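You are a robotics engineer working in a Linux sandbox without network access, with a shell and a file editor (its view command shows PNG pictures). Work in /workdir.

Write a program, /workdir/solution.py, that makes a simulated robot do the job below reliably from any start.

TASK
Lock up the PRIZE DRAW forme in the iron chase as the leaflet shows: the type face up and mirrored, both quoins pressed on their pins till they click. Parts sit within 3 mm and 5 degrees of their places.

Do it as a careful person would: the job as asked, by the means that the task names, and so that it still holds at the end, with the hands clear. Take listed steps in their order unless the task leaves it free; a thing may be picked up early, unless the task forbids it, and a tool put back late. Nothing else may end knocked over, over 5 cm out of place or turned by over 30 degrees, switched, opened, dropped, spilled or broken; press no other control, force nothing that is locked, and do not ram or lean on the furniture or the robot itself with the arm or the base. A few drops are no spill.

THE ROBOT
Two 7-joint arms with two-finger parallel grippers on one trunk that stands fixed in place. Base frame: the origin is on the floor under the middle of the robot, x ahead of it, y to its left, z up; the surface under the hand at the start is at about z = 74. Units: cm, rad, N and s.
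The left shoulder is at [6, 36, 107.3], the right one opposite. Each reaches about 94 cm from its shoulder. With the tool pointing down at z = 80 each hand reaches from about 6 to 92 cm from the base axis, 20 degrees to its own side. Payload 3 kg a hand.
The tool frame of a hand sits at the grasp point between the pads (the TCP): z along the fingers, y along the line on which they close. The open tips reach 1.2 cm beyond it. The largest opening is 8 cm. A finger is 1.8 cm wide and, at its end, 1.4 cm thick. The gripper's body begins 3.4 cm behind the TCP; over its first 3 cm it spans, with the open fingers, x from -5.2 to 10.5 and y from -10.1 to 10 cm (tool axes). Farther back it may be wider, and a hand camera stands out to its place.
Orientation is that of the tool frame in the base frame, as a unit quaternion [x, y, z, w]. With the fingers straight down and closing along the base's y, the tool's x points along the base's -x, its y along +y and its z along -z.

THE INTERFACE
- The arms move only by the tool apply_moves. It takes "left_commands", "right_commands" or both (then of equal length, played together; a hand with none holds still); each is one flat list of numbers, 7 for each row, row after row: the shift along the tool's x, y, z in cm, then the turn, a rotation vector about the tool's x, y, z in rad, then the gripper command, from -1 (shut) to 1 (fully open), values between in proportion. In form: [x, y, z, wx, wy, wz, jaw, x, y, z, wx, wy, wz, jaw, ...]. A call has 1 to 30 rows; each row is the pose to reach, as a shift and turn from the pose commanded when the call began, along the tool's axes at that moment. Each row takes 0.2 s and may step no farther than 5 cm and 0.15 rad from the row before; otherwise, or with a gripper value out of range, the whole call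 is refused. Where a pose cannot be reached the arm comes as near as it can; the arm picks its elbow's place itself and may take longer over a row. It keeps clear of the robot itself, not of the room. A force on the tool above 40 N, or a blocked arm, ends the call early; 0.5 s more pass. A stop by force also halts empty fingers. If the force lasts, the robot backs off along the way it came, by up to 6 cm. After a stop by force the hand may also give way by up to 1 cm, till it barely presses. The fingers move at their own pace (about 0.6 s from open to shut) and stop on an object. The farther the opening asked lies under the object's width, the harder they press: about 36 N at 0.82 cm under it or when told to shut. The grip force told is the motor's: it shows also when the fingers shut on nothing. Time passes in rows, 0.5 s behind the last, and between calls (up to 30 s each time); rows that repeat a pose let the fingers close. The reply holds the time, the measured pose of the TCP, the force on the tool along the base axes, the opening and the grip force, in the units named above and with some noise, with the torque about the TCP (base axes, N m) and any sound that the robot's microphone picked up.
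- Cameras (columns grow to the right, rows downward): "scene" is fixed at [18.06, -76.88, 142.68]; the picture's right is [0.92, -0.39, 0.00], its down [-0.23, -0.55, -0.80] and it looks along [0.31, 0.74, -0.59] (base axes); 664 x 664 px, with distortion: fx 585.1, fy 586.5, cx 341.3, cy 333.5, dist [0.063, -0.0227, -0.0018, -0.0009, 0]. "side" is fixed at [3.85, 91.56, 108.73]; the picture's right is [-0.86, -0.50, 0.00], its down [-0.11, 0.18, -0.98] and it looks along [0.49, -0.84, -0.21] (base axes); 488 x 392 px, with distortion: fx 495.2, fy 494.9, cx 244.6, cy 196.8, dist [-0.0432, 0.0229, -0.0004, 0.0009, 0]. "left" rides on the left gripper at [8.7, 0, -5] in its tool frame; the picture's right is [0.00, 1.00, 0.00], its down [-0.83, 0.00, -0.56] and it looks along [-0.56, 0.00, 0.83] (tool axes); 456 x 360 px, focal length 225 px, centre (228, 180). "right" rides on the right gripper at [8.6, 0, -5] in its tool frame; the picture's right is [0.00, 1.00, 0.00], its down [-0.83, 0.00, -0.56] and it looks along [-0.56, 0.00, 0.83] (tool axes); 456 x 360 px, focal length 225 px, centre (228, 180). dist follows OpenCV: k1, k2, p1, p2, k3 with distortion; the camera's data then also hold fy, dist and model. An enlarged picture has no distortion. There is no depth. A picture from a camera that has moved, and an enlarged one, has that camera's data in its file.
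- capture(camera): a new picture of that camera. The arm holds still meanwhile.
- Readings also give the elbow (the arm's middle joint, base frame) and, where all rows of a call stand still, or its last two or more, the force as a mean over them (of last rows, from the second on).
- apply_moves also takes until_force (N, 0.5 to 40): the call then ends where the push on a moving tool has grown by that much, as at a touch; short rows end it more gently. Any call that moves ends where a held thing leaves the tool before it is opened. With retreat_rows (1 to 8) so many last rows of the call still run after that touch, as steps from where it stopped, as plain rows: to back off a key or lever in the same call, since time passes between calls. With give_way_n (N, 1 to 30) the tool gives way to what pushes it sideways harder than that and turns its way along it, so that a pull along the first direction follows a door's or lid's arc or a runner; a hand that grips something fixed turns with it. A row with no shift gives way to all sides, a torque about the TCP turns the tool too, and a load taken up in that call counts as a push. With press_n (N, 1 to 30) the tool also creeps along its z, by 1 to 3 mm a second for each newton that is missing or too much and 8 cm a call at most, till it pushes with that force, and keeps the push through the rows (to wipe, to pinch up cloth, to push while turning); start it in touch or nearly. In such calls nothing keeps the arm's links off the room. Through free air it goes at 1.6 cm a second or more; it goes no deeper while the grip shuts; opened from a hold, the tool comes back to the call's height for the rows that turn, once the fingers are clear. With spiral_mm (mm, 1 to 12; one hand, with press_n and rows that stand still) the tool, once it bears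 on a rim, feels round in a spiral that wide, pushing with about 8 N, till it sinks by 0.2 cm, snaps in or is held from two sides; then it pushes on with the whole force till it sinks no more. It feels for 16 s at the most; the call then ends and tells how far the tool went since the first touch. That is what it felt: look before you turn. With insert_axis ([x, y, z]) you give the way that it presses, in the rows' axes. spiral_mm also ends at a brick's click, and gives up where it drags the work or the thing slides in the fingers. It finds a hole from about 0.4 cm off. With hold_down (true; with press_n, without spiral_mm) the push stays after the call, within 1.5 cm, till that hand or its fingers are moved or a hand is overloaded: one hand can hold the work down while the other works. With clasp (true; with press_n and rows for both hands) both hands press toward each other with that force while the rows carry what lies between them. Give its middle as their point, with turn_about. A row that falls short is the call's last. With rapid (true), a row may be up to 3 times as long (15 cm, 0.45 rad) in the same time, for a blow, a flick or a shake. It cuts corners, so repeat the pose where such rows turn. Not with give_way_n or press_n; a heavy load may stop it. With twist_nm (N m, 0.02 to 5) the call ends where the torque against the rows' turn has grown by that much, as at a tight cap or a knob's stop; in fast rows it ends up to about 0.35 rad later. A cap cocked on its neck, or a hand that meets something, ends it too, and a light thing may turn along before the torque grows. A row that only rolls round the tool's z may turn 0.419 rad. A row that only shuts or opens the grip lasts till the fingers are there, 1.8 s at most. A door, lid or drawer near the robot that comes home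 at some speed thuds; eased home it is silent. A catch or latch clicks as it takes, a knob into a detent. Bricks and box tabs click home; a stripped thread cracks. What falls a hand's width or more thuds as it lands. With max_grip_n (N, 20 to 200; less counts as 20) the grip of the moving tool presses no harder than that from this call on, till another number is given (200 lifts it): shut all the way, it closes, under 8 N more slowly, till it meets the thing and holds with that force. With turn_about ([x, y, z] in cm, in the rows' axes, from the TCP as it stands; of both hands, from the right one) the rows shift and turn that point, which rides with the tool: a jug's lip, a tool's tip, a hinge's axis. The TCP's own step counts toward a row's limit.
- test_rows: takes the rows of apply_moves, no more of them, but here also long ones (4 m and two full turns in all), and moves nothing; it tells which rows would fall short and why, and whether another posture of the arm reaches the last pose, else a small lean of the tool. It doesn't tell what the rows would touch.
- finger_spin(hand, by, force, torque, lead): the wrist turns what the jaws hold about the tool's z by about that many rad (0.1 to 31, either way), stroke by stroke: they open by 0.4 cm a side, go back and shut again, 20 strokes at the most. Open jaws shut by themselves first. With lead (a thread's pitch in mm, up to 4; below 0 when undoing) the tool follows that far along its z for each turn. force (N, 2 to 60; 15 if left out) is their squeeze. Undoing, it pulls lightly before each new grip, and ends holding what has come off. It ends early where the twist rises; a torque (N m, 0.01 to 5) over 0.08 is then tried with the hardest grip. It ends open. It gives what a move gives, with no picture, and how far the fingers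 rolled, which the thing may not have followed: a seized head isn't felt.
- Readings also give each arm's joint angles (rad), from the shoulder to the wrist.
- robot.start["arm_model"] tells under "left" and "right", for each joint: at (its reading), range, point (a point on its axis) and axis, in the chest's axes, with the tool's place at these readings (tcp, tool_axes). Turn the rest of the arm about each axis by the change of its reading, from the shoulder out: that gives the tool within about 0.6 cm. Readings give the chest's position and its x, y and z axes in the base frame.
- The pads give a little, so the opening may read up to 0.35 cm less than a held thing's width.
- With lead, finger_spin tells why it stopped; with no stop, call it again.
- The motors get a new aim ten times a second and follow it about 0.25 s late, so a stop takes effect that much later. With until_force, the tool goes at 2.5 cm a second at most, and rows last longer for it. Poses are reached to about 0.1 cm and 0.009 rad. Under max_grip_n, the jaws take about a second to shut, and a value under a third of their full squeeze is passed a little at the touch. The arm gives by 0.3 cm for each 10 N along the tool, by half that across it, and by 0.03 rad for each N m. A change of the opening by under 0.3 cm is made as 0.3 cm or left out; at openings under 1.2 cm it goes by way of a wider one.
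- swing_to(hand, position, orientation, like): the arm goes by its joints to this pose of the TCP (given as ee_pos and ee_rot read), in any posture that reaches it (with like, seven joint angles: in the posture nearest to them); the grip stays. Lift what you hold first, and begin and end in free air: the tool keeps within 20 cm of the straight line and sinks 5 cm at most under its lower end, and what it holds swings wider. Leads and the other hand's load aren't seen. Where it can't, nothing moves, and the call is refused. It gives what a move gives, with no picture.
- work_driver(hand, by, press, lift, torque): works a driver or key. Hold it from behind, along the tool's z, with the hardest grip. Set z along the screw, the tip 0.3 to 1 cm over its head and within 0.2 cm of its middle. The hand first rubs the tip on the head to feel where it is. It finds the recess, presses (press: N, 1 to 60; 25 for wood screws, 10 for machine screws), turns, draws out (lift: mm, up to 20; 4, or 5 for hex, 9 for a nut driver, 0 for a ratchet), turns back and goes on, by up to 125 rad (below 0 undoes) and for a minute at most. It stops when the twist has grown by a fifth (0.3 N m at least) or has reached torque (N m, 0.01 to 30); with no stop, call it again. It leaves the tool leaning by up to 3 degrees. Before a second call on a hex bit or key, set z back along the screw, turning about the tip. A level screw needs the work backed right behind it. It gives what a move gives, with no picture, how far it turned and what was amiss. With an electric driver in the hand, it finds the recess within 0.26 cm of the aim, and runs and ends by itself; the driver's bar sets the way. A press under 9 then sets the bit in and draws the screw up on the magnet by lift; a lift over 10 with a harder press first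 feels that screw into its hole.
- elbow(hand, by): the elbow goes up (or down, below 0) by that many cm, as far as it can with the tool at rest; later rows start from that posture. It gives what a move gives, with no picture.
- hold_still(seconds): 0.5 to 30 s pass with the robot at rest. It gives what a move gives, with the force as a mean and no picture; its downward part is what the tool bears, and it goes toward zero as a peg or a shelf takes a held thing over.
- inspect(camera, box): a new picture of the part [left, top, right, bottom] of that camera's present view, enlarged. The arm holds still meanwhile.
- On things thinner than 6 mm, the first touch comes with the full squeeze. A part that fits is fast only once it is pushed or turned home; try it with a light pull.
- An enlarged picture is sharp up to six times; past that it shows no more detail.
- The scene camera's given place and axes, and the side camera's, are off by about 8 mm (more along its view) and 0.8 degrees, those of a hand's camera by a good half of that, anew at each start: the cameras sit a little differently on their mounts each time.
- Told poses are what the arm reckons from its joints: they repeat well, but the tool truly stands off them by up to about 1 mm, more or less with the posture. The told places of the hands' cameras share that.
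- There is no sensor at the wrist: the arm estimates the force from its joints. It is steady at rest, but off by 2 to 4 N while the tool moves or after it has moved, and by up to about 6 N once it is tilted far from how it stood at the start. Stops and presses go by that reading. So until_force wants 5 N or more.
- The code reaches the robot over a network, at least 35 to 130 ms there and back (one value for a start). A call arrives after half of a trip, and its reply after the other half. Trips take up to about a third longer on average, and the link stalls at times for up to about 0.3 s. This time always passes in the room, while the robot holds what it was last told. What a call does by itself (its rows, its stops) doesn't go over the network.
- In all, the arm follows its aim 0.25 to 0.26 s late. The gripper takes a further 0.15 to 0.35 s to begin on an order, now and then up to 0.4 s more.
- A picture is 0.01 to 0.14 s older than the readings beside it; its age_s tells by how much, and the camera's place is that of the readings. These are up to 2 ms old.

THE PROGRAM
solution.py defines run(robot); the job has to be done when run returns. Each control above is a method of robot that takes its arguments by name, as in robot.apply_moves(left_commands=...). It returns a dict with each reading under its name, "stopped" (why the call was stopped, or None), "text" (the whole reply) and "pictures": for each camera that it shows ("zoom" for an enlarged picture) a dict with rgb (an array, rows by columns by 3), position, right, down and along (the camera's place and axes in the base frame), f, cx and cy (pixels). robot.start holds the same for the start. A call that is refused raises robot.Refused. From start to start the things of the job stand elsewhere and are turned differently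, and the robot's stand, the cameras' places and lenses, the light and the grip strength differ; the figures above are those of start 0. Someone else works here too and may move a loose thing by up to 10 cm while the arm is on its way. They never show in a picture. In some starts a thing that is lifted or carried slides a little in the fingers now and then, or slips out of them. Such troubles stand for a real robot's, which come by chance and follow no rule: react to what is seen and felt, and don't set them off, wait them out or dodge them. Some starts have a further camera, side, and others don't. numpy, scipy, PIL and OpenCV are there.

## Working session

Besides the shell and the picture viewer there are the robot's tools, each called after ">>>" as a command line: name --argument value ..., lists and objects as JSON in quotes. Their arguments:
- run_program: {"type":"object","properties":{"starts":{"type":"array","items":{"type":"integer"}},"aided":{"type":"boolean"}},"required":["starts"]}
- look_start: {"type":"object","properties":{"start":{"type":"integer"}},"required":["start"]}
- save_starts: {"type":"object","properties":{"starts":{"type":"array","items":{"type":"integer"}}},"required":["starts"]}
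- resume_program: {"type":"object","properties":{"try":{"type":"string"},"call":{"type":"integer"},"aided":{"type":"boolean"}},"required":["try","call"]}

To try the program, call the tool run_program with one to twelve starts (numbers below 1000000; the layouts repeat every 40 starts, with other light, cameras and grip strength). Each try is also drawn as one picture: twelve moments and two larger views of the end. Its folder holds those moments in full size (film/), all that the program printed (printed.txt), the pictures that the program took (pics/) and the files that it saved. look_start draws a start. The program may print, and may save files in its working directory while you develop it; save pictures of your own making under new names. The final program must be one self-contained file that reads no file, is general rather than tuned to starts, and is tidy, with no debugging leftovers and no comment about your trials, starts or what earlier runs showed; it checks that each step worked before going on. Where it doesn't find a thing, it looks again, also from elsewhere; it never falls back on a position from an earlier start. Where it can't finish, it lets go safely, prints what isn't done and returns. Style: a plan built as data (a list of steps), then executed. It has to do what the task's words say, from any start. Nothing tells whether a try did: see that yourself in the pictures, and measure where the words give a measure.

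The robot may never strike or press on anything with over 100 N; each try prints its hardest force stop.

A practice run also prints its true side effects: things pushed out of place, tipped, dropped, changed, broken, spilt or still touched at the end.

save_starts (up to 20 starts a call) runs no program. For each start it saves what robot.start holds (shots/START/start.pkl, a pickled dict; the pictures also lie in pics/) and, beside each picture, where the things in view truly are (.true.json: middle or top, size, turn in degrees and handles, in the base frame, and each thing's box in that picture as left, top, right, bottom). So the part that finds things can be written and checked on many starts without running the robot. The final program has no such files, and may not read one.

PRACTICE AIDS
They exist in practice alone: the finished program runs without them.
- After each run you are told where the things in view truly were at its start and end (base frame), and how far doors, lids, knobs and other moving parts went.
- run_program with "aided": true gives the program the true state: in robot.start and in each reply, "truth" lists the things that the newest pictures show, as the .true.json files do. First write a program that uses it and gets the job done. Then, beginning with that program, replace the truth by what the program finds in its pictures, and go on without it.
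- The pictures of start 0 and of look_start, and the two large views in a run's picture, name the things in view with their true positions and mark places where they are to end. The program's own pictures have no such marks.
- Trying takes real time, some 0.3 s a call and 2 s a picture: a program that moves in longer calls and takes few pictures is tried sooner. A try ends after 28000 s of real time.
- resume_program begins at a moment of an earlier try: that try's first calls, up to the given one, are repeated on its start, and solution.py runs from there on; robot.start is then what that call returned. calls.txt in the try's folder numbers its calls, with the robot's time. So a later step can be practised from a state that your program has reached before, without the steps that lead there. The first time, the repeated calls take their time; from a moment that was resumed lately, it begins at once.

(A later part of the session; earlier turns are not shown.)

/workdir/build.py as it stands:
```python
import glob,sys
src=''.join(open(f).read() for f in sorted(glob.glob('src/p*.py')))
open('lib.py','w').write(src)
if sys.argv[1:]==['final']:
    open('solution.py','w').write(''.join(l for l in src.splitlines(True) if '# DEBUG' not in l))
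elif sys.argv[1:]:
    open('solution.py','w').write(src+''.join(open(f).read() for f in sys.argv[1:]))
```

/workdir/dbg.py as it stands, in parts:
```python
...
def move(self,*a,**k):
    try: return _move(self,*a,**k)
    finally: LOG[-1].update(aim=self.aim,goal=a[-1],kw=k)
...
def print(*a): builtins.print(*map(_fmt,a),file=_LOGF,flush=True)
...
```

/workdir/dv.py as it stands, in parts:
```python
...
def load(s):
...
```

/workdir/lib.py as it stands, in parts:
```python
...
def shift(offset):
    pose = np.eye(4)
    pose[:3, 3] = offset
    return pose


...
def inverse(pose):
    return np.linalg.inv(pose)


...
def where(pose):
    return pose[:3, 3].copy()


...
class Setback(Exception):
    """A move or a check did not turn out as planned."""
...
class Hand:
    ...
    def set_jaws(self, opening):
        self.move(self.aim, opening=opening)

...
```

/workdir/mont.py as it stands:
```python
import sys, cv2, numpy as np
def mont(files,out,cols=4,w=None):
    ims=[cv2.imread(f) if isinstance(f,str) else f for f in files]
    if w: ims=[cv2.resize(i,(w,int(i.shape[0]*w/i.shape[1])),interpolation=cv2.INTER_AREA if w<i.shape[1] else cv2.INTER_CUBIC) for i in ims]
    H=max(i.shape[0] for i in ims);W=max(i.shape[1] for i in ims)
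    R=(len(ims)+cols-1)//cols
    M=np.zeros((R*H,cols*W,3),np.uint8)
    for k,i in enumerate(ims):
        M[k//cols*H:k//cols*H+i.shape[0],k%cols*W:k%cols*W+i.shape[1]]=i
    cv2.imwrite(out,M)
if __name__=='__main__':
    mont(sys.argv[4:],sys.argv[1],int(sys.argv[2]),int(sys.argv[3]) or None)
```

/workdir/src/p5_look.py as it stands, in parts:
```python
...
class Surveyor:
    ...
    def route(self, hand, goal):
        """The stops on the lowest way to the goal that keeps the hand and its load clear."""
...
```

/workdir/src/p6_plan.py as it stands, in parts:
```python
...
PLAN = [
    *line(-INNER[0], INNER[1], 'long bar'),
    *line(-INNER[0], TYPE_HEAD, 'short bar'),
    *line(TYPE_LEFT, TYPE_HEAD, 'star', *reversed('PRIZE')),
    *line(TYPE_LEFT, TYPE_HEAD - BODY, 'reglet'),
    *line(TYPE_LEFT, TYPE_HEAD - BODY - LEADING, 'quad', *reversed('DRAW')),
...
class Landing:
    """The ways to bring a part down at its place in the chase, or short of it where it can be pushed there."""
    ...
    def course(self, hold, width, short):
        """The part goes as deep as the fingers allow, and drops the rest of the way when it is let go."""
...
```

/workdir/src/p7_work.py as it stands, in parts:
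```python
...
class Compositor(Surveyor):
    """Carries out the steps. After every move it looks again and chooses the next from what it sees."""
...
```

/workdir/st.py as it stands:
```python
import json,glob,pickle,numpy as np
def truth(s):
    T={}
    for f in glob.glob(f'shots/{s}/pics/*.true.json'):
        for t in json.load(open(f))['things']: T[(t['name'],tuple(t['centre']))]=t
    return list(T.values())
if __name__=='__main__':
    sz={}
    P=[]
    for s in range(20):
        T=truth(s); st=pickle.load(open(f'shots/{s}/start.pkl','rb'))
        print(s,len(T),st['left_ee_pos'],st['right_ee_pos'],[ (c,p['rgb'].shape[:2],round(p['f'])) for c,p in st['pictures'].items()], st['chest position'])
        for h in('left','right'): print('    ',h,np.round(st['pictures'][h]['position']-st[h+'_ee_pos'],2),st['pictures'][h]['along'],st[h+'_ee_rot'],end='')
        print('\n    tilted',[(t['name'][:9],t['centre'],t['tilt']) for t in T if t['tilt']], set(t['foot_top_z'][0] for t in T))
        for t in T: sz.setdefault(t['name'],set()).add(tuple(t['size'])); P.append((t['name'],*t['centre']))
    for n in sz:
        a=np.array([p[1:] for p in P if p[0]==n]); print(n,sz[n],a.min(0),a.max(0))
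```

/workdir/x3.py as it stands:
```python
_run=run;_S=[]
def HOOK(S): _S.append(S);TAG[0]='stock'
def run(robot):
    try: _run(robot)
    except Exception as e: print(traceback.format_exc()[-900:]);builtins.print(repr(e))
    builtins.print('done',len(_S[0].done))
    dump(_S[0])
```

```bash
cd /workdir && sed -n 140,360p src/p1_model.py | cut -c1-200
```

```text
        return Box(self.pose, self.half + by)


def block(frame, low, high):
    """The box between two opposite corners, given in a frame."""
    low, high = np.array(low, float), np.array(high, float)
    return Box(frame @ shift((low + high) / 2), abs(high - low) / 2)


def skin(half, step):
    """Points all over a box's surface."""
    grid = np.stack(np.meshgrid(*[np.linspace(-h, h, math.ceil(2 * h / step) + 1) for h in half]), -1).reshape(-1, 3)
    return grid[(abs(grid) > half - 1e-6).any(1)]


# ---------------------------------------------------------------- what the things look like

class Shape:
    """A box with marks on its top, as points on its edges and faces that can be looked for in a picture."""

    MASK_CELL = 0.02

    def __init__(self, size, stuff, marks=(), ink=None, relief=0.0, twins=()):
        self.half = np.array(size, float) / 2
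        self.radius = length(self.half)
        self.stuff, self.ink, self.relief = stuff, ink, relief
        self.twins = [np.eye(4)] + [turn(PI * axis) for axis in twins]
        self.is_bar = max(size) > 8
        self.skin = skin(self.half, max(0.45, self.radius / 20))
        self.mask = np.zeros((400, 400), np.uint8)
        self.edges, self.spots = np.zeros((0, 15)), np.zeros((0, 8))
        self.add_box(-self.half, self.half - relief * Z)
        self.add_marks([np.reshape(loop, (-1, 2)) / 100 for loop in marks])
        self.add_faces()

    def marked(self, points, mask=None):
        cell = np.clip(np.rint(points[..., :2] / self.MASK_CELL).astype(int) + 200, 0, 399)
        return (self.mask if mask is None else mask)[cell[..., 1], cell[..., 0]] > 0

    def add_edge(self, start, end, first, second, lighter=0, group=None, stress=1.0):
        """Rows of: point, direction, the normals of the two faces that meet there, 'lighter', weight, group.

        'lighter' is 1 or -1 where the picture gets lighter or darker along the second normal, else 0.
        """
        size = length(end - start)
        count = int(np.clip(round(size / 0.55), 1, 16))
        weight = min(size, 2.5 * (size / 2.5) ** 0.3)
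        rows = [np.r_[start + (end - start) * (k + 0.5) / count, unit(end - start), first, second, lighter,
                      stress * weight / count, group or len(self.edges)] for k in range(count)]
        self.edges = np.vstack([self.edges, rows])

    def add_box(self, low, high):
        middle, half = (low + high) / 2, (high - low) / 2
        for (along, one, two), a, b in itertools.product(((X, Y, Z), (Y, Z, X), (Z, X, Y)), (-1, 1), (-1, 1)):
            centre = middle + (a * one + b * two) * half
            self.add_edge(centre - along * half, centre + along * half, a * one, b * two)

    def add_marks(self, loops):
        if loops:
            cv2.fillPoly(self.mask, [np.rint(loop / self.MASK_CELL + 200).astype(np.int32) for loop in loops], 1)
        for loop in loops:
            loop = np.c_[loop, np.full(len(loop), self.half[2])]
            sides, group = list(zip(loop, np.roll(loop, -1, 0))), len(self.edges)
            stress = max(1.0, 5 / sum(length(end - start) for start, end in sides))
            for start, end in sides:
                out = unit(np.cross(end - start, Z))
                out = -out if self.marked((start + end) / 2 + 0.05 * out) else out
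                self.add_edge(start, end, Z, out, 1, group, stress)

    def add_faces(self):
        """Rows of: point, normal, is inked, area."""
        margin = np.ones((9, 9), np.uint8)
        inside, around = cv2.erode(self.mask, margin), cv2.dilate(self.mask, margin)
        for axis, side in itertools.product(range(3), (-1, 1)):
            is_face = axis == 2 and side == 1 and self.ink is not None
            counts = np.clip(np.rint(2 * self.half / (0.42 if is_face else 0.9)), 2, 12).astype(int)
            counts[axis] = 1
            lines = [((np.arange(n) + 0.5) / n * 2 - 1) * (h - 0.1) for n, h in zip(counts, self.half)]
            points = np.stack(np.meshgrid(*lines), -1).reshape(-1, 3)
            points[:, axis] = side * self.half[axis]
            area = 4 * self.half.prod() / self.half[axis] / len(points)
            if is_face:
                points = points[self.marked(points, inside) == self.marked(points, around)]
            rows = [np.r_[point, side * np.eye(3)[axis], is_face and self.marked(point), area] for point in points]
            self.spots = np.vstack([self.spots, rows])

    @functools.cache
    def attitudes(self, ups):
        """All ways to lie with one of these directions of the shape upward."""
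        ups = {max(tuple(np.rint(twin[:3, :3] @ up)) for twin in self.twins) for up in ups}
        leans = [turn(Rotation.align_vectors([Z], [unit(np.array(up))])[0].as_rotvec()) for up in sorted(ups)]
        angles = np.linspace(0, 2 * PI, 4 * math.ceil(3 * self.radius), endpoint=False)
        return np.array([turn(angle * Z) @ lean for lean in leans for angle in angles])

    def probes(self):
        """For each edge point, the point that has to be in sight for the edge to show."""
        return self.edges[:, :3]

    def edge_weights(self, eye):
        """How much each edge point counts from an eye (or several) in the shape's frame."""
        points, is_mark = self.edges[:, :3], self.edges[:, 12] > 0
        rays = unit(eye[..., None, :] - points)
        first, second = (rays * self.edges[:, 6:9]).sum(-1), (rays * self.edges[:, 9:12]).sum(-1)
        seen = ramp(np.maximum(first, second), 0.15, 0.8) ** 1.5
        if self.relief:
            rise = (self.half[2] - points[:, 2]) / np.maximum(rays[..., 2], 0.01)
            seen = seen * ~self.marked(points + rays * rise[..., None])
        return np.where(is_mark, ramp(first, 0.15, 0.55), seen) * self.edges[:, 13]

    def spot_weights(self, eye):
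        facing = (unit(eye[..., None, :] - self.spots[:, :3]) * self.spots[:, 3:6]).sum(-1)
        return np.where(facing > 0.15, facing, 0) * self.spots[:, 7]


class ChaseShape(Shape):
    """The chase: a floor, four walls, two pins. Its origin is the middle of the floor's top; y points to the head."""

    def __init__(self):
        super().__init__(2 * OUTER + WALL_HEIGHT * Z, 'iron', ink='dark')
        self.edges, self.spots = self.edges[:0], self.spots[:0]
        for (along, out), side in itertools.product(((X, Y), (Y, X)), (-1, 1)):
            out = side * out
            for half, height, normal, lighter in ((OUTER, WALL_HEIGHT, out, 0), (INNER, WALL_HEIGHT, -out, -1),
                                                  (INNER, WALL_HEIGHT, -out, 0), (INNER, 0, -out, 1)):
                centre = out * half + height * Z
                self.add_edge(centre - along * half, centre, Z, normal, lighter)
                self.add_edge(centre, centre + along * half, Z, normal, lighter)
            wall = [np.r_[(out + k * along) * INNER + WALL_HEIGHT / 2 * Z, -out, 1, 1] for k in np.arange(-0.9, 1, 0.2)]
            self.spots = np.vstack([self.spots, wall])

    def solids(self, pose):
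        walls = [block(pose, side * out * INNER - along * OUTER, (side * out + along) * OUTER + WALL_HEIGHT * Z)
                 for (along, out), side in itertools.product(((X, Y), (Y, X)), (-1, 1))]
        return walls + [block(pose, -OUTER - FLOOR_THICKNESS * Z, OUTER)]

    def pins(self, pose):
        return [block(pose @ shift(pin), (-0.3, -0.3, 0), (0.3, 0.3, PIN_HEIGHT)) for pin in (FOOT_PIN, SIDE_PIN)]

    def probes(self):
        return self.edges[:, :3] - 0.6 * Z * (self.edges[:, 12:13] < 0)

    def edge_weights(self, eye):
        """The upper edges of the dark inner faces count most."""
        facing = (unit(eye[..., None, :] - self.edges[:, :3]) * self.edges[:, 9:12]).sum(-1)
        lighter = self.edges[:, 12]
        rim = np.where(facing < 0, 0.3, 0.15 * ((self.edges[:, :3] * self.edges[:, 9:12]).sum(1) > 0))
        return np.where(lighter == 0, rim, (facing > 0.1) * np.where(lighter < 0, 1, 0.4)) * self.edges[:, 13]


class Pattern(Shape):
    """Borders between two stuffs, each as (start, end, normal, way out of the first stuff), and their mirror image."""

    def __init__(self, size, stuff, beside, borders, mirror, margin, lighter=0):
        super().__init__(size, stuff, ink=beside)
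        self.edges, self.spots = self.edges[:0], self.spots[:0]
        for start, end, normal, out in np.vstack([borders, np.array(borders) * (1 - 2 * mirror)]):
            ends = np.linspace(start, end, int(np.clip(1.5 * length(end - start) / margin, 2, 10)))
            for one, other in zip(ends, ends[1:]):
                self.add_edge(one, other, normal, out, lighter)
                rows = [np.r_[(one + other) / 2 + side * margin * out, normal, side > 0, 1] for side in (-1, 1)]
                self.spots = np.vstack([self.spots, rows if beside else rows[:1]])

    def edge_weights(self, eye):
        return self.edges[:, 13] * np.ones_like(eye[..., :1])


INNER = np.array([12.03, 8.4, 0])
OUTER = INNER + [1.33, 1.33, 0]
WALL_HEIGHT, FLOOR_THICKNESS, STONE_THICKNESS = 1.5, 0.4, 1.2
FOOT_PIN, SIDE_PIN, PIN_HEIGHT = (0, -7.45, 0), (11.08, 0.95, 0), 0.8
BODY, TYPE_HEIGHT, SPACE_HEIGHT, RELIEF = 5.08, 2.32, 1.57, 0.33
QUOIN_WIDTH, QUOIN_HEIGHT = 1.8, 2.07

# Block width, then the outlines of the mirrored face as x, y, x, y, ... in tenths of a millimetre.
LETTERS = {
    'P': (3.1, [136, 235, -35, 235, -80, 222, -110, 197, -130, 155, -138, 90, -122, 2, -90, -35, -40, -50, 27, -50,
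                27, -235, 136, -235], [26, 149, -8, 147, -25, 125, -25, 62, -10, 40, 26, 37]),
    'R': (3.3, [145, 235, -50, 235, -101, 222, -132, 190, -146, 125, -139, 56, -120, 26, -93, 12, -121, -5, -136, -42,
                -136, -235, -19, -235, -19, -40, -5, -22, 26, -22, 26, -235, 145, -235],
          [25, 148, -15, 147, -29, 125, -28, 85, -12, 63, 25, 62]),
    'I': (1.8, [70, 235, -70, 235, -70, -235, 70, -235]),
    'Z': (2.9, [-124, 235, -124, 149, 7, -151, -119, -151, -119, -235, 125, -235, 125, -149, -6, 151, 110, 151,
                110, 235]),
    'E': (2.7, [-105, 235, -105, 148, 5, 148, 5, 51, -101, 51, -101, -33, 5, -33, 5, -146, -113, -146, -113, -235,
                115, -235, 115, 235]),
    'D': (3.5, [156, 235, -30, 235, -85, 227, -122, 206, -146, 172, -156, 122, -156, -122, -146, -172, -122, -206,
                -85, -227, -30, -235, 156, -235], [29, 155, -12, 154, -32, 130, -32, -130, -12, -154, 29, -155]),
    'A': (3.7, [-105, 235, -165, -235, -49, -235, -38, -160, 36, -160, 47, -235, 165, -235, 105, 235],
          [0, 160, 27, -82, -29, -82]),
    'W': (5.0, [-230, 235, -167, -235, -31, -235, 0, -15, 29, -235, 167, -235, 230, 235, 119, 235, 86, -55, 52, 235,
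                -53, 235, -86, -55, -119, 235]),
}
STAR = [(79 if k % 2 else 184) * bearing(PI / 2 + k * PI / 5)[:2] for k in range(10)]
HOLE = [39 * bearing(k * PI / 5)[:2] for k in range(10)]
GROOVES = np.array([[(x, side * y) for x, y in ((-1, 56), (1, 56), (1, 64), (-1, 64))] for side in (-1, 1)])

SHAPES = {name: Shape((width, BODY, TYPE_HEIGHT), 'maple', loops, 'black', RELIEF, [Z] if name == 'I' else [])
          for name, (width, *loops) in LETTERS.items()}
SHAPES.update({
    'star': Shape((4.0, BODY, TYPE_HEIGHT), 'maple', [STAR], 'red', RELIEF),
    'quad': Shape((2.29, BODY, SPACE_HEIGHT), 'metal', twins=(X, Y, Z)),
    'long bar': Shape((23.88, 1.69, SPACE_HEIGHT), 'brown', twins=(X, Y, Z)),
    'short bar': Shape((2.11, 11.42, SPACE_HEIGHT), 'red', twins=(X, Y, Z)),
    'reglet': Shape((17.8, 1.27, SPACE_HEIGHT), 'maple', twins=(X, Y, Z)),
    'long quoin': Shape((5.39, QUOIN_WIDTH, QUOIN_HEIGHT), 'brass', [HOLE, *GROOVES * [250, 1]], twins=[Z]),
    'short quoin': Shape((QUOIN_WIDTH, 3.98, QUOIN_HEIGHT), 'brass', [HOLE, *np.flip(GROOVES * [183, 1])], twins=[Z]),
})
CHASE = ChaseShape()
STONE = Pattern((78.0, 30.86, 0.1), 'iron', 'brown', mirror=X, margin=1.0, borders=[
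    ((0, -15.43, 0), (39, -15.43, 0), Z, -Y), ((39, -15.43, 0), (39, 15.43, 0), Z, X),
    ((39, 15.43, 0), (0, 15.43, 0), Z, Y)])
LEAFLET = Pattern((42.2, 20.0, 0.1), 'paper', 'brown', mirror=X, margin=0.6, lighter=-1, borders=[
    ((0, 0, 0), (21.1, 0, 0), Z, -Y), ((21.1, 0, 0), (21.1, 6, 0), Z, X)])
LEAFLET_SLOPE, LEAFLET_HEIGHT = 1.09, 32.0
# The black pads of the open fingers as the hand's own camera sees them, in the tool's frame.
PADS = Pattern((2, 10, 2), 'black', None, mirror=Y, margin=0.2, lighter=1, borders=[
    ((0.87, 4.98, -0.45), (0.87, 4.98, 0.8), X, Y), ((-0.6, 4.81, -0.58), (0.65, 4.81, -0.58), -Z, Y),
    ((0.72, 4.15, 1.08), (0.72, 4.75, 1.08), X, Z), ((-0.83, 4.15, -0.52), (-0.83, 4.6, -0.52), -Z, -X)])
```

```bash
cd /workdir && cat > e.py <<'E'
from dv import *
import glob
for f in sorted(glob.glob('runs/01[56789]*/R.pkl')+glob.glob('runs/02[01]*/R.pkl')):
    R=pickle.load(open(f,'rb'));L=R['log']
    for i,l in enumerate(L):
        if l['stopped'] and 'left the tool' in l['stopped']:
            j=i-1
            while L[j]['kw'].get('opening',1)!=0 if 'kw' in L[j] else True: j-=1
            print(f[5:-6],l['tag'],'picked',where(L[j]['pose']).round(),'lost',where(l['pose']).round(),'dt',round(l['time']-L[j]['time'],1))
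    del R
E
python e.py
```

```text
015_start15 0 picked [61. -9. 77.] lost [ 62. -12.  81.] dt 3.8
015_start2 16 picked [60. 28. 78.] lost [60. 28. 82.] dt 1.1
015_start6 17 picked [46. -9. 78.] lost [46. -9. 82.] dt 1.2
016_start1 14 picked [ 40. -29.  77.] lost [ 41. -22.  81.] dt 3.3
016_start1 17 picked [ 39. -20.  78.] lost [ 45. -13.  82.] dt 5.1
017_start15 0 picked [ 64. -11.  77.] lost [ 64. -10.  81.] dt 1.9
018_start10 13 picked [57. 44. 77.] lost [57. 44. 82.] dt 1.3
018_start8 6 picked [49. 37. 78.] lost [49. 37. 82.] dt 1.5
018_start8 7 picked [73. 30. 78.] lost [73. 30. 82.] dt 1.2
018_start8 12 picked [57. 44. 77.] lost [57. 35. 84.] dt 2.9
019_start18 11 picked [50. 39. 78.] lost [50. 39. 82.] dt 1.3
019_start18 16 picked [ 74. -10.  78.] lost [ 74. -10.  82.] dt 1.2
019_start19 10 picked [66. 55. 77.] lost [57. 32. 85.] dt 9.2
020_start24 9 picked [54. 25. 77.] lost [55. 21. 81.] dt 3.0
021_start26 7 picked [68. 36. 78.] lost [68. 36. 82.] dt 1.0
021_start26 13 picked [48. 53. 76.] lost [50. 30. 84.] dt 4.6
```

```bash
cd /workdir && cat > x6.py <<'E'
_put_in=Compositor.put_in;_DROPS={}
def put_in(self,hand,step):
    if not _DROPS:
        rng=np.random.default_rng(int(abs(self.robot.start['left_ee_pos'][0])*100)+SEED)
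        _DROPS.update({int(k):rng.uniform(.55,1) for k in rng.choice(np.arange(3,18),4,replace=False)});_DROPS[-1]=0
    share=_DROPS.pop(PLAN.index(step),None)
    if share is None: return _put_in(self,hand,step)
    over=shift(3.6*Z)@Landing(self.planner,hand.load,step)(hand,hand.grip)[1][0]
    r=[hand.aim,*self.route(hand,over)]
    poses=[p for a,b in zip(r,r[1:]) for p in hand.course(a,b)]
    hand.move(*poses[:math.ceil(share*len(poses))])
    print(f'{step.kind}: INJECT',where(inverse(self.bench.chase)@hand.pose@hand.grip))
    hand.set_jaws(hand.opening+1);hand.set_jaws(0)
    raise Setback('dropped')
Compositor.put_in=put_in
SEED=0
E
python build.py dbg.py x6.py
```

```text
(no output)
```

>>> run_program --starts '[24,41,42,44,46]'

```text
start 24: the program crashed; ended at 0 s after 0 calls; force stops 0; side effects: none; picture: runs/026_start24/film.png
truly, at the start (base frame, cm): letter p block middle [75.9, 32.2, 76.4], turned 64.0 degrees; letter r block middle [44.7, 24.0, 76.1], turned 105.0 degrees; letter i block middle [74.0, 13.7, 76.4], turned 40.0 degrees; letter z block middle [64.0, 45.7, 75.4], turned -97.0 degrees; letter e block middle [51.1, 38.4, 76.4], turned -174.0 degrees; star ornament middle [45.9, 15.1, 76.4], turned -118.0 degrees; letter d block middle [44.4, 41.2, 75.8], turned -179.0 degrees; letter r block middle [57.8, 39.0, 76.4], turned 154.0 degrees; letter a block middle [73.1, 41.0, 76.4], turned 146.0 degrees; letter w block middle [63.6, 24.9, 76.4], turned 101.0 degrees; metal quad middle [54.3, 24.8, 76.0], turned -139.0 degrees; long furniture bar middle [54.9, -13.7, 76.0], turned -3.0 degrees; long furniture bar middle [63.2, -20.3, 76.0], turned 0.0 degrees; thin reglet middle [71.4, -24.7, 76.0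], turned -175.0 degrees; short furniture bar middle [76.2, -32.6, 76.0], turned -134.0 degrees; short furniture bar middle [54.4, -25.8, 76.0], turned 70.0 degrees
truly, at the end (base frame, cm): letter p block middle [75.9, 32.2, 76.4], turned 64.0 degrees; letter r block middle [44.7, 24.0, 76.1], turned 105.0 degrees; letter i block middle [74.0, 13.7, 76.4], turned 40.0 degrees; letter z block middle [64.0, 45.7, 75.4], turned -97.0 degrees; letter e block middle [51.1, 38.4, 76.4], turned -174.0 degrees; star ornament middle [45.9, 15.1, 76.4], turned -118.0 degrees; letter d block middle [44.4, 41.2, 75.8], turned -179.0 degrees; letter r block middle [57.8, 39.0, 76.4], turned 154.0 degrees; letter a block middle [73.1, 41.0, 76.4], turned 146.0 degrees; letter w block middle [63.6, 24.9, 76.4], turned 101.0 degrees; metal quad middle [54.3, 24.8, 76.0], turned -139.0 degrees; long furniture bar middle [54.9, -13.7, 76.0], turned -3.0 degrees; long furniture bar middle [63.2, -20.3, 76.0], turned 0.0 degrees; thin reglet middle [71.4, -24.7, 76.0], turned -175.0 degrees; short furniture bar middle [76.2, -32.6, 76.0], turned -134.0 degrees; short furniture bar middle [54.4, -25.8, 76.0], turned 70.0 degrees
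Traceback (most recent call last):
  File "solution.py", line 2063, in run
    HOOK(compositor)  # DEBUG
    ^^^^
NameError: name 'HOOK' is not defined

start 41: the program crashed; ended at 0 s after 0 calls; force stops 0; side effects: none; picture: runs/026_start41/film.png
truly, at the start (base frame, cm): letter p block middle [65.2, 19.1, 76.4], turned -179.0 degrees; letter r block middle [44.4, 23.9, 76.4], turned 4.0 degrees; letter i block middle [34.9, 14.3, 76.1], turned -72.0 degrees; letter z block middle [51.4, 44.2, 76.0], turned -58.0 degrees; letter e block middle [41.3, 41.1, 76.4], turned 180.0 degrees; star ornament middle [56.1, 29.7, 76.4], turned -176.0 degrees; letter d block middle [57.1, 22.1, 76.4], turned 104.0 degrees; letter r block middle [47.3, 36.6, 76.4], turned 100.0 degrees; letter a block middle [34.6, 40.0, 76.0], turned 92.0 degrees; letter w block middle [67.6, 31.7, 76.1], turned -45.0 degrees; metal quad middle [67.5, 41.9, 75.7], turned -87.0 degrees; long furniture bar middle [53.2, -15.5, 76.0], turned 0.0 degrees; long furniture bar middle [53.2, -20.3, 76.0], turned 0.0 degrees; thin reglet middle [55.7, -24.9, 76.0], turned 0.0 degrees; short furniture bar middle [61.6, -30.8, 76.0], turned 100.0 degrees; short furniture bar middle [39.1, -33.8, 76.0], turned 176.0 degrees
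truly, at the end (base frame, cm): letter p block middle [65.2, 19.1, 76.4], turned -179.0 degrees; letter r block middle [44.4, 23.9, 76.4], turned 4.0 degrees; letter i block middle [34.9, 14.3, 76.1], turned -72.0 degrees; letter z block middle [51.4, 44.2, 76.0], turned -58.0 degrees; letter e block middle [41.3, 41.1, 76.4], turned 180.0 degrees; star ornament middle [56.1, 29.7, 76.4], turned -176.0 degrees; letter d block middle [57.1, 22.1, 76.4], turned 104.0 degrees; letter r block middle [47.3, 36.6, 76.4], turned 100.0 degrees; letter a block middle [34.6, 40.0, 76.0], turned 92.0 degrees; letter w block middle [67.6, 31.7, 76.1], turned -45.0 degrees; metal quad middle [67.5, 41.9, 75.7], turned -87.0 degrees; long furniture bar middle [53.2, -15.5, 76.0], turned 0.0 degrees; long furniture bar middle [53.2, -20.3, 76.0], turned 0.0 degrees; thin reglet middle [55.7, -24.9, 76.0], turned 0.0 degrees; short furniture bar middle [61.6, -30.8, 76.0], turned 100.0 degrees; short furniture bar middle [39.1, -33.8, 76.0], turned 176.0 degrees
Traceback (most recent call last):
  File "solution.py", line 2063, in run
    HOOK(compositor)  # DEBUG
    ^^^^
NameError: name 'HOOK' is not defined

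start 42: the program crashed; ended at 0 s after 0 calls; force stops 0; side effects: none; picture: runs/026_start42/film.png
truly, at the start (base frame, cm): letter p block middle [63.1, 33.9, 76.4], turned 68.0 degrees; letter r block middle [37.4, 42.5, 76.4], turned -130.0 degrees; letter i block middle [35.9, 5.5, 76.4], turned -3.0 degrees; letter z block middle [54.4, 41.3, 76.4], turned 6.0 degrees; letter e block middle [38.2, 32.8, 76.4], turned 116.0 degrees; star ornament middle [55.3, 24.5, 76.4], turned -90.0 degrees; letter d block middle [46.5, 35.1, 76.4], turned 38.0 degrees; letter r block middle [67.9, 41.8, 75.8], turned 0.0 degrees; letter a block middle [60.7, 40.3, 76.4], turned -101.0 degrees; letter w block middle [55.3, 31.5, 76.4], turned -90.0 degrees; metal quad middle [63.1, 24.5, 76.0], turned -90.0 degrees; long furniture bar middle [53.2, -15.5, 76.0], turned 0.0 degrees; long furniture bar middle [53.2, -20.3, 76.0], turned 0.0 degrees; thin reglet middle [55.7, -24.9, 76.0], turned 0.0 degrees; short furniture bar middle [58.7, -33.0, 76.0], turned 2.0 degrees; short furniture bar middle [47.9, -34.8, 76.0], turned 43.0 degrees
truly, at the end (base frame, cm): letter p block middle [63.1, 33.9, 76.4], turned 68.0 degrees; letter r block middle [37.4, 42.5, 76.4], turned -130.0 degrees; letter i block middle [35.9, 5.5, 76.4], turned -3.0 degrees; letter z block middle [54.4, 41.3, 76.4], turned 6.0 degrees; letter e block middle [38.2, 32.8, 76.4], turned 116.0 degrees; star ornament middle [55.3, 24.5, 76.4], turned -90.0 degrees; letter d block middle [46.5, 35.1, 76.4], turned 38.0 degrees; letter r block middle [67.9, 41.8, 75.8], turned 0.0 degrees; letter a block middle [60.7, 40.3, 76.4], turned -101.0 degrees; letter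 w block middle [55.3, 31.5, 76.4], turned -90.0 degrees; metal quad middle [63.1, 24.5, 76.0], turned -90.0 degrees; long furniture bar middle [53.2, -15.5, 76.0], turned 0.0 degrees; long furniture bar middle [53.2, -20.3, 76.0], turned 0.0 degrees; thin reglet middle [55.7, -24.9, 76.0], turned 0.0 degrees; short furniture bar middle [58.7, -33.0, 76.0], turned 2.0 degrees; short furniture bar middle [47.9, -34.8, 76.0], turned 43.0 degrees
Traceback (most recent call last):
  File "solution.py", line 2063, in run
    HOOK(compositor)  # DEBUG
    ^^^^
NameError: name 'HOOK' is not defined

start 44: the program crashed; ended at 0 s after 0 calls; force stops 0; side effects: none; picture: runs/026_start44/film.png
truly, at the start (base frame, cm): letter p block middle [57.2, 30.9, 76.4], turned 24.0 degrees; letter r block middle [44.6, 22.0, 76.4], turned -109.0 degrees; letter i block middle [46.4, 30.6, 76.4], turned 61.0 degrees; letter z block middle [39.3, 39.7, 76.4], turned -59.0 degrees; letter e block middle [40.3, 28.8, 76.4], turned 12.0 degrees; star ornament middle [65.9, 32.3, 76.4], turned -74.0 degrees; letter d block middle [55.4, 39.6, 76.4], turned 153.0 degrees; letter r block middle [64.6, 39.8, 76.4], turned 103.0 degrees; letter a block middle [47.1, 41.9, 76.4], turned 52.0 degrees; letter w block middle [65.3, 21.8, 76.4], turned -180.0 degrees; metal quad middle [63.8, 13.4, 76.0], turned -133.0 degrees; long furniture bar middle [51.6, -13.6, 76.0], turned 0.0 degrees; long furniture bar middle [53.2, -20.3, 76.0], turned 0.0 degrees; thin reglet middle [55.7, -24.9, 76.0], turned 0.0 degrees; short furniture bar middle [59.2, -30.0, 76.0], turned -90.0 degrees; short furniture bar middle [43.6, -34.2, 76.0], turned 86.0 degrees
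truly, at the end (base frame, cm): letter p block middle [57.2, 30.9, 76.4], turned 24.0 degrees; letter r block middle [44.6, 22.0, 76.4], turned -109.0 degrees; letter i block middle [46.4, 30.6, 76.4], turned 61.0 degrees; letter z block middle [39.3, 39.7, 76.4], turned -59.0 degrees; letter e block middle [40.3, 28.8, 76.4], turned 12.0 degrees; star ornament middle [65.9, 32.3, 76.4], turned -74.0 degrees; letter d block middle [55.4, 39.6, 76.4], turned 153.0 degrees; letter r block middle [64.6, 39.8, 76.4], turned 103.0 degrees; letter a block middle [47.1, 41.9, 76.4], turned 52.0 degrees; letter w block middle [65.3, 21.8, 76.4], turned -180.0 degrees; metal quad middle [63.8, 13.4, 76.0], turned -133.0 degrees; long furniture bar middle [51.6, -13.6, 76.0], turned 0.0 degrees; long furniture bar middle [53.2, -20.3, 76.0], turned 0.0 degrees; thin reglet middle [55.7, -24.9, 76.0], turned 0.0 degrees; short furniture bar middle [59.2, -30.0, 76.0], turned -90.0 degrees; short furniture bar middle [43.6, -34.2, 76.0], turned 86.0 degrees
Traceback (most recent call last):
  File "solution.py", line 2063, in run
    HOOK(compositor)  # DEBUG
    ^^^^
NameError: name 'HOOK' is not defined

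start 46: the program crashed; ended at 0 s after 0 calls; force stops 0; side effects: none; picture: runs/026_start46/film.png
truly, at the start (base frame, cm): letter p block middle [57.7, 38.0, 76.4], turned 152.0 degrees; letter r block middle [71.6, 30.0, 76.4], turned 15.0 degrees; letter i block middle [73.4, 1.0, 76.4], turned 2.0 degrees; letter z block middle [47.0, 43.9, 76.1], turned 132.0 degrees; letter e block middle [47.6, 35.8, 76.4], turned -44.0 degrees; star ornament middle [46.0, 12.3, 76.4], turned 109.0 degrees; letter d block middle [51.2, 24.3, 76.4], turned -172.0 degrees; letter r block middle [67.7, 38.9, 76.4], turned -17.0 degrees; letter a block middle [59.2, 22.5, 76.4], turned 168.0 degrees; letter w block middle [65.3, 31.5, 76.4], turned -90.0 degrees; metal quad middle [71.8, 21.5, 76.0], turned 43.0 degrees; long furniture bar middle [66.4, -14.8, 76.0], turned -7.0 degrees; long furniture bar middle [63.2, -20.3, 76.0], turned 0.0 degrees; thin reglet middle [58.8, -30.9, 76.0], turned -42.0 degrees; short furniture bar middle [75.8, -30.9, 76.0], turned -79.0 degrees; short furniture bar middle [46.0, -23.7, 76.0], turned 23.0 degrees
truly, at the end (base frame, cm): letter p block middle [57.7, 38.0, 76.4], turned 152.0 degrees; letter r block middle [71.6, 30.0, 76.4], turned 15.0 degrees; letter i block middle [73.4, 1.0, 76.4], turned 2.0 degrees; letter z block middle [47.0, 43.9, 76.1], turned 132.0 degrees; letter e block middle [47.6, 35.8, 76.4], turned -44.0 degrees; star ornament middle [46.0, 12.3, 76.4], turned 109.0 degrees; letter d block middle [51.2, 24.3, 76.4], turned -172.0 degrees; letter r block middle [67.7, 38.9, 76.4], turned -17.0 degrees; letter a block middle [59.2, 22.5, 76.4], turned 168.0 degrees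; letter w block middle [65.3, 31.5, 76.4], turned -90.0 degrees; metal quad middle [71.8, 21.5, 76.0], turned 43.0 degrees; long furniture bar middle [66.4, -14.8, 76.0], turned -7.0 degrees; long furniture bar middle [63.2, -20.3, 76.0], turned 0.0 degrees; thin reglet middle [58.8, -30.9, 76.0], turned -42.0 degrees; short furniture bar middle [75.8, -30.9, 76.0], turned -79.0 degrees; short furniture bar middle [46.0, -23.7, 76.0], turned 23.0 degrees
Traceback (most recent call last):
  File "solution.py", line 2063, in run
    HOOK(compositor)  # DEBUG
    ^^^^
NameError: name 'HOOK' is not defined
```

```bash
cd /workdir && cat build.py; ls -la solution.py lib.py dbg.py x6.py; tail -22 solution.py; grep -n "HOOK" solution.py
```

```text
import glob,sys
src=''.join(open(f).read() for f in sorted(glob.glob('src/p*.py')))
open('lib.py','w').write(src)
if sys.argv[1:]==['final']:
    open('solution.py','w').write(''.join(l for l in src.splitlines(True) if '# DEBUG' not in l))
elif sys.argv[1:]:
    open('solution.py','w').write(src+''.join(open(f).read() for f in sys.argv[1:]))
-rw-r--r-- 1 agent agent   2080 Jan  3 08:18 dbg.py
-rw-r--r-- 1 agent agent 106173 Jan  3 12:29 lib.py
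-rw-r--r-- 1 agent agent 109075 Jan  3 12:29 solution.py
-rw-r--r-- 1 agent agent    822 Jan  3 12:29 x6.py
    return str(a)
def print(*a): builtins.print(*map(_fmt,a),file=_LOGF,flush=True)
def begin(S,st):
    i=str(PLAN.index(st))
    if S.hand.reply['time']>2300: raise SystemError('time cap')
    if TAG[0]!=i: TAG[0]=i;snap(S);print(i,st.kind,'t',S.hand.reply['time'],'pic',len(REC))
_put_in=Compositor.put_in;_DROPS={}
def put_in(self,hand,step):
    if not _DROPS:
        rng=np.random.default_rng(int(abs(self.robot.start['left_ee_pos'][0])*100)+SEED)
        _DROPS.update({int(k):rng.uniform(.55,1) for k in rng.choice(np.arange(3,18),4,replace=False)});_DROPS[-1]=0
    share=_DROPS.pop(PLAN.index(step),None)
    if share is None: return _put_in(self,hand,step)
    over=shift(3.6*Z)@Landing(self.planner,hand.load,step)(hand,hand.grip)[1][0]
    r=[hand.aim,*self.route(hand,over)]
    poses=[p for a,b in zip(r,r[1:]) for p in hand.course(a,b)]
    hand.move(*poses[:math.ceil(share*len(poses))])
    print(f'{step.kind}: INJECT',where(inverse(self.bench.chase)@hand.pose@hand.grip))
    hand.set_jaws(hand.opening+1);hand.set_jaws(0)
    raise Setback('dropped')
Compositor.put_in=put_in
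SEED=0
2063:    HOOK(compositor)  # DEBUG
```

```bash
cd /workdir && python build.py dbg.py x3.py x6.py && grep -c "def HOOK" solution.py && python -c "
import runpy; runpy.run_path('solution.py'); print('ok')"
```

```text
1
ok
```

>>> run_program --starts '[24,41,42,44,46]'

```text
start 24: the program ran to its end; ended at 713 s after 368 calls; force stops 0; side effects: none; picture: runs/027_start24/film.png
truly, at the start (base frame, cm): letter p block middle [75.9, 32.2, 76.4], turned 64.0 degrees; letter r block middle [44.7, 24.0, 76.1], turned 105.0 degrees; letter i block middle [74.0, 13.7, 76.4], turned 40.0 degrees; letter z block middle [64.0, 45.7, 75.4], turned -97.0 degrees; letter e block middle [51.1, 38.4, 76.4], turned -174.0 degrees; star ornament middle [45.9, 15.1, 76.4], turned -118.0 degrees; letter d block middle [44.4, 41.2, 75.8], turned -179.0 degrees; letter r block middle [57.8, 39.0, 76.4], turned 154.0 degrees; letter a block middle [73.1, 41.0, 76.4], turned 146.0 degrees; letter w block middle [63.6, 24.9, 76.4], turned 101.0 degrees; metal quad middle [54.3, 24.8, 76.0], turned -139.0 degrees; long furniture bar middle [54.9, -13.7, 76.0], turned -3.0 degrees; long furniture bar middle [63.2, -20.3, 76.0], turned 0.0 degrees; thin reglet middle [71.4, -24.7, 76.0], turned -175.0 degrees; short furniture bar middle [76.2, -32.6, 76.0], turned -134.0 degrees; short furniture bar middle [54.4, -25.8, 76.0], turned 70.0 degrees
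truly, at the end (base frame, cm): letter p block middle [64.2, -2.3, 76.8], turned -90.0 degrees; letter r block middle [44.7, 24.0, 76.1], turned 105.0 degrees; letter i block middle [64.2, 3.4, 76.8], turned 90.0 degrees; letter z block middle [64.2, 5.8, 76.8], turned -90.0 degrees; letter e block middle [64.2, 8.6, 76.8], turned -90.0 degrees; star ornament middle [64.2, 11.9, 76.8], turned -90.0 degrees; letter d block middle [44.4, 41.2, 75.8], turned -180.0 degrees; letter r block middle [64.2, 0.9, 76.8], turned -90.0 degrees; letter a block middle [73.1, 41.0, 76.4], turned 146.0 degrees; letter w block middle [63.6, 24.9, 76.4], turned 101.0 degrees; metal quad middle [54.3, 24.8, 76.0], turned -139.0 degrees; long furniture bar middle [54.9, -13.7, 76.0], turned -3.0 degrees; long furniture bar middle [67.5, 4.1, 76.4], turned 90.0 degrees; thin reglet middle [61.0, 2.6, 76.4], turned 90.0 degrees; short furniture bar middle [76.2, -32.6, 76.0], turned -134.0 degrees; short furniture bar middle [60.9, 15.0, 76.4], turned 90.0 degrees
done 8

start 41: the program ran to its end; ended at 1408 s after 763 calls; force stops 0; side effects: none; picture: runs/027_start41/film.png
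truly, at the start (base frame, cm): letter p block middle [65.2, 19.1, 76.4], turned -179.0 degrees; letter r block middle [44.4, 23.9, 76.4], turned 4.0 degrees; letter i block middle [34.9, 14.3, 76.1], turned -72.0 degrees; letter z block middle [51.4, 44.2, 76.0], turned -58.0 degrees; letter e block middle [41.3, 41.1, 76.4], turned 180.0 degrees; star ornament middle [56.1, 29.7, 76.4], turned -176.0 degrees; letter d block middle [57.1, 22.1, 76.4], turned 104.0 degrees; letter r block middle [47.3, 36.6, 76.4], turned 100.0 degrees; letter a block middle [34.6, 40.0, 76.0], turned 92.0 degrees; letter w block middle [67.6, 31.7, 76.1], turned -45.0 degrees; metal quad middle [67.5, 41.9, 75.7], turned -87.0 degrees; long furniture bar middle [53.2, -15.5, 76.0], turned 0.0 degrees; long furniture bar middle [53.2, -20.3, 76.0], turned 0.0 degrees; thin reglet middle [55.7, -24.9, 76.0], turned 0.0 degrees; short furniture bar middle [61.6, -30.8, 76.0], turned 100.0 degrees; short furniture bar middle [39.1, -33.8, 76.0], turned 176.0 degrees
truly, at the end (base frame, cm): letter p block middle [54.1, -2.2, 76.8], turned -90.0 degrees; letter r block middle [47.8, 1.4, 76.8], turned -90.0 degrees; letter i block middle [54.1, 3.6, 76.8], turned -90.0 degrees; letter z block middle [54.1, 5.9, 76.8], turned -90.0 degrees; letter e block middle [54.1, 8.7, 76.8], turned -90.0 degrees; star ornament middle [54.1, 12.1, 76.8], turned -90.0 degrees; letter d block middle [47.8, -2.0, 76.8], turned -90.0 degrees; letter r block middle [54.1, 1.0, 76.8], turned -90.0 degrees; letter a block middle [47.8, 4.9, 76.8], turned -90.0 degrees; letter w block middle [47.8, 9.2, 76.8], turned -90.0 degrees; metal quad middle [47.7, 12.9, 76.4], turned -90.0 degrees; long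 furniture bar middle [57.5, 4.2, 76.4], turned -90.0 degrees; long furniture bar middle [44.4, 3.7, 77.3], turned 90.0 degrees; thin reglet middle [50.9, 5.1, 76.4], turned -90.0 degrees; short furniture bar middle [50.9, 15.1, 76.4], turned 90.0 degrees; short furniture bar middle [51.0, -4.8, 76.4], turned -90.0 degrees
done 16

start 42: the program ran to its end; ended at 1229 s after 669 calls; force stops 0; side effects: none; picture: runs/027_start42/film.png
truly, at the start (base frame, cm): letter p block middle [63.1, 33.9, 76.4], turned 68.0 degrees; letter r block middle [37.4, 42.5, 76.4], turned -130.0 degrees; letter i block middle [35.9, 5.5, 76.4], turned -3.0 degrees; letter z block middle [54.4, 41.3, 76.4], turned 6.0 degrees; letter e block middle [38.2, 32.8, 76.4], turned 116.0 degrees; star ornament middle [55.3, 24.5, 76.4], turned -90.0 degrees; letter d block middle [46.5, 35.1, 76.4], turned 38.0 degrees; letter r block middle [67.9, 41.8, 75.8], turned 0.0 degrees; letter a block middle [60.7, 40.3, 76.4], turned -101.0 degrees; letter w block middle [55.3, 31.5, 76.4], turned -90.0 degrees; metal quad middle [63.1, 24.5, 76.0], turned -90.0 degrees; long furniture bar middle [53.2, -15.5, 76.0], turned 0.0 degrees; long furniture bar middle [53.2, -20.3, 76.0], turned 0.0 degrees; thin reglet middle [55.7, -24.9, 76.0], turned 0.0 degrees; short furniture bar middle [58.7, -33.0, 76.0], turned 2.0 degrees; short furniture bar middle [47.9, -34.8, 76.0], turned 43.0 degrees
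truly, at the end (base frame, cm): letter p block middle [54.2, -2.3, 76.8], turned -90.0 degrees; letter r block middle [54.2, 0.9, 76.8], turned -90.0 degrees; letter i block middle [54.2, 3.5, 76.8], turned -90.0 degrees; letter z block middle [54.2, 5.8, 76.8], turned -90.0 degrees; letter e block middle [54.2, 8.6, 76.8], turned -90.0 degrees; star ornament middle [54.2, 12.0, 76.8], turned -90.0 degrees; letter d block middle [47.9, -2.1, 76.8], turned -90.0 degrees; letter r block middle [47.9, 1.3, 76.8], turned -90.0 degrees; letter a block middle [47.9, 4.8, 76.8], turned -90.0 degrees; letter w block middle [47.9, 9.2, 76.8], turned -90.0 degrees; metal quad middle [47.9, 12.8, 76.4], turned 90.0 degrees; long furniture bar middle [57.6, 4.1, 76.4], turned -90.0 degrees; long furniture bar middle [44.5, 4.1, 76.4], turned -90.0 degrees; thin reglet middle [51.0, 5.1, 76.4], turned 90.0 degrees; short furniture bar middle [51.0, -4.9, 76.4], turned -90.0 degrees; short furniture bar middle [51.0, 15.0, 76.4], turned 90.0 degrees
done 18

start 44: the program ran to its end; ended at 1338 s after 716 calls; force stops 0; side effects: none; picture: runs/027_start44/film.png
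truly, at the start (base frame, cm): letter p block middle [57.2, 30.9, 76.4], turned 24.0 degrees; letter r block middle [44.6, 22.0, 76.4], turned -109.0 degrees; letter i block middle [46.4, 30.6, 76.4], turned 61.0 degrees; letter z block middle [39.3, 39.7, 76.4], turned -59.0 degrees; letter e block middle [40.3, 28.8, 76.4], turned 12.0 degrees; star ornament middle [65.9, 32.3, 76.4], turned -74.0 degrees; letter d block middle [55.4, 39.6, 76.4], turned 153.0 degrees; letter r block middle [64.6, 39.8, 76.4], turned 103.0 degrees; letter a block middle [47.1, 41.9, 76.4], turned 52.0 degrees; letter w block middle [65.3, 21.8, 76.4], turned -180.0 degrees; metal quad middle [63.8, 13.4, 76.0], turned -133.0 degrees; long furniture bar middle [51.6, -13.6, 76.0], turned 0.0 degrees; long furniture bar middle [53.2, -20.3, 76.0], turned 0.0 degrees; thin reglet middle [55.7, -24.9, 76.0], turned 0.0 degrees; short furniture bar middle [59.2, -30.0, 76.0], turned -90.0 degrees; short furniture bar middle [43.6, -34.2, 76.0], turned 86.0 degrees
truly, at the end (base frame, cm): letter p block middle [54.2, -2.3, 76.8], turned -90.0 degrees; letter r block middle [54.2, 0.9, 76.8], turned -90.0 degrees; letter i block middle [54.2, 3.4, 76.8], turned 90.0 degrees; letter z block middle [54.2, 5.8, 76.8], turned -90.0 degrees; letter e block middle [54.2, 8.6, 76.8], turned -90.0 degrees; star ornament middle [54.2, 11.9, 76.8], turned -90.0 degrees; letter d block middle [47.8, -2.1, 76.8], turned -90.0 degrees; letter r block middle [47.8, 1.3, 76.8], turned -90.0 degrees; letter a block middle [47.8, 4.8, 76.8], turned -90.0 degrees; letter w block middle [47.8, 9.1, 76.8], turned -90.0 degrees; metal quad middle [47.8, 12.8, 76.4], turned -90.0 degrees; long furniture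 bar middle [57.5, 4.1, 76.4], turned 90.0 degrees; long furniture bar middle [44.4, 4.0, 76.4], turned -90.0 degrees; thin reglet middle [51.0, 5.0, 76.4], turned 90.0 degrees; short furniture bar middle [51.0, 15.0, 76.4], turned -90.0 degrees; short furniture bar middle [51.0, -4.9, 76.4], turned -90.0 degrees
done 18

start 46: the program ran to its end; ended at 2503 s after 1166 calls; force stops 0; side effects: none; picture: runs/027_start46/film.png
truly, at the start (base frame, cm): letter p block middle [57.7, 38.0, 76.4], turned 152.0 degrees; letter r block middle [71.6, 30.0, 76.4], turned 15.0 degrees; letter i block middle [73.4, 1.0, 76.4], turned 2.0 degrees; letter z block middle [47.0, 43.9, 76.1], turned 132.0 degrees; letter e block middle [47.6, 35.8, 76.4], turned -44.0 degrees; star ornament middle [46.0, 12.3, 76.4], turned 109.0 degrees; letter d block middle [51.2, 24.3, 76.4], turned -172.0 degrees; letter r block middle [67.7, 38.9, 76.4], turned -17.0 degrees; letter a block middle [59.2, 22.5, 76.4], turned 168.0 degrees; letter w block middle [65.3, 31.5, 76.4], turned -90.0 degrees; metal quad middle [71.8, 21.5, 76.0], turned 43.0 degrees; long furniture bar middle [66.4, -14.8, 76.0], turned -7.0 degrees; long furniture bar middle [63.2, -20.3, 76.0], turned 0.0 degrees; thin reglet middle [58.8, -30.9, 76.0], turned -42.0 degrees; short furniture bar middle [75.8, -30.9, 76.0], turned -79.0 degrees; short furniture bar middle [46.0, -23.7, 76.0], turned 23.0 degrees
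truly, at the end (base frame, cm): letter p block middle [64.2, -2.3, 76.8], turned -90.0 degrees; letter r block middle [64.2, 0.9, 76.8], turned -90.0 degrees; letter i block middle [64.2, 3.5, 76.8], turned 90.0 degrees; letter z block middle [64.2, 5.8, 76.8], turned -90.0 degrees; letter e block middle [64.2, 8.6, 76.8], turned -90.0 degrees; star ornament middle [64.2, 12.0, 76.8], turned -90.0 degrees; letter d block middle [51.2, 24.3, 76.4], turned -172.0 degrees; letter r block middle [67.7, 38.9, 76.4], turned -17.0 degrees; letter a block middle [59.2, 22.5, 76.4], turned 168.0 degrees; letter w block middle [65.3, 31.5, 76.4], turned -90.0 degrees; metal quad middle [59.0, 11.3, 77.5], turned 100.0 degrees; long furniture bar middle [66.4, -14.8, 76.0], turned -7.0 degrees; long furniture bar middle [67.6, 4.1, 76.4], turned 90.0 degrees; thin reglet middle [61.0, 5.0, 76.4], turned -90.0 degrees; short furniture bar middle [75.8, -30.9, 76.0], turned -79.0 degrees; short furniture bar middle [60.9, 15.0, 76.4], turned 90.0 degrees
SystemError('time cap')
done 9
```

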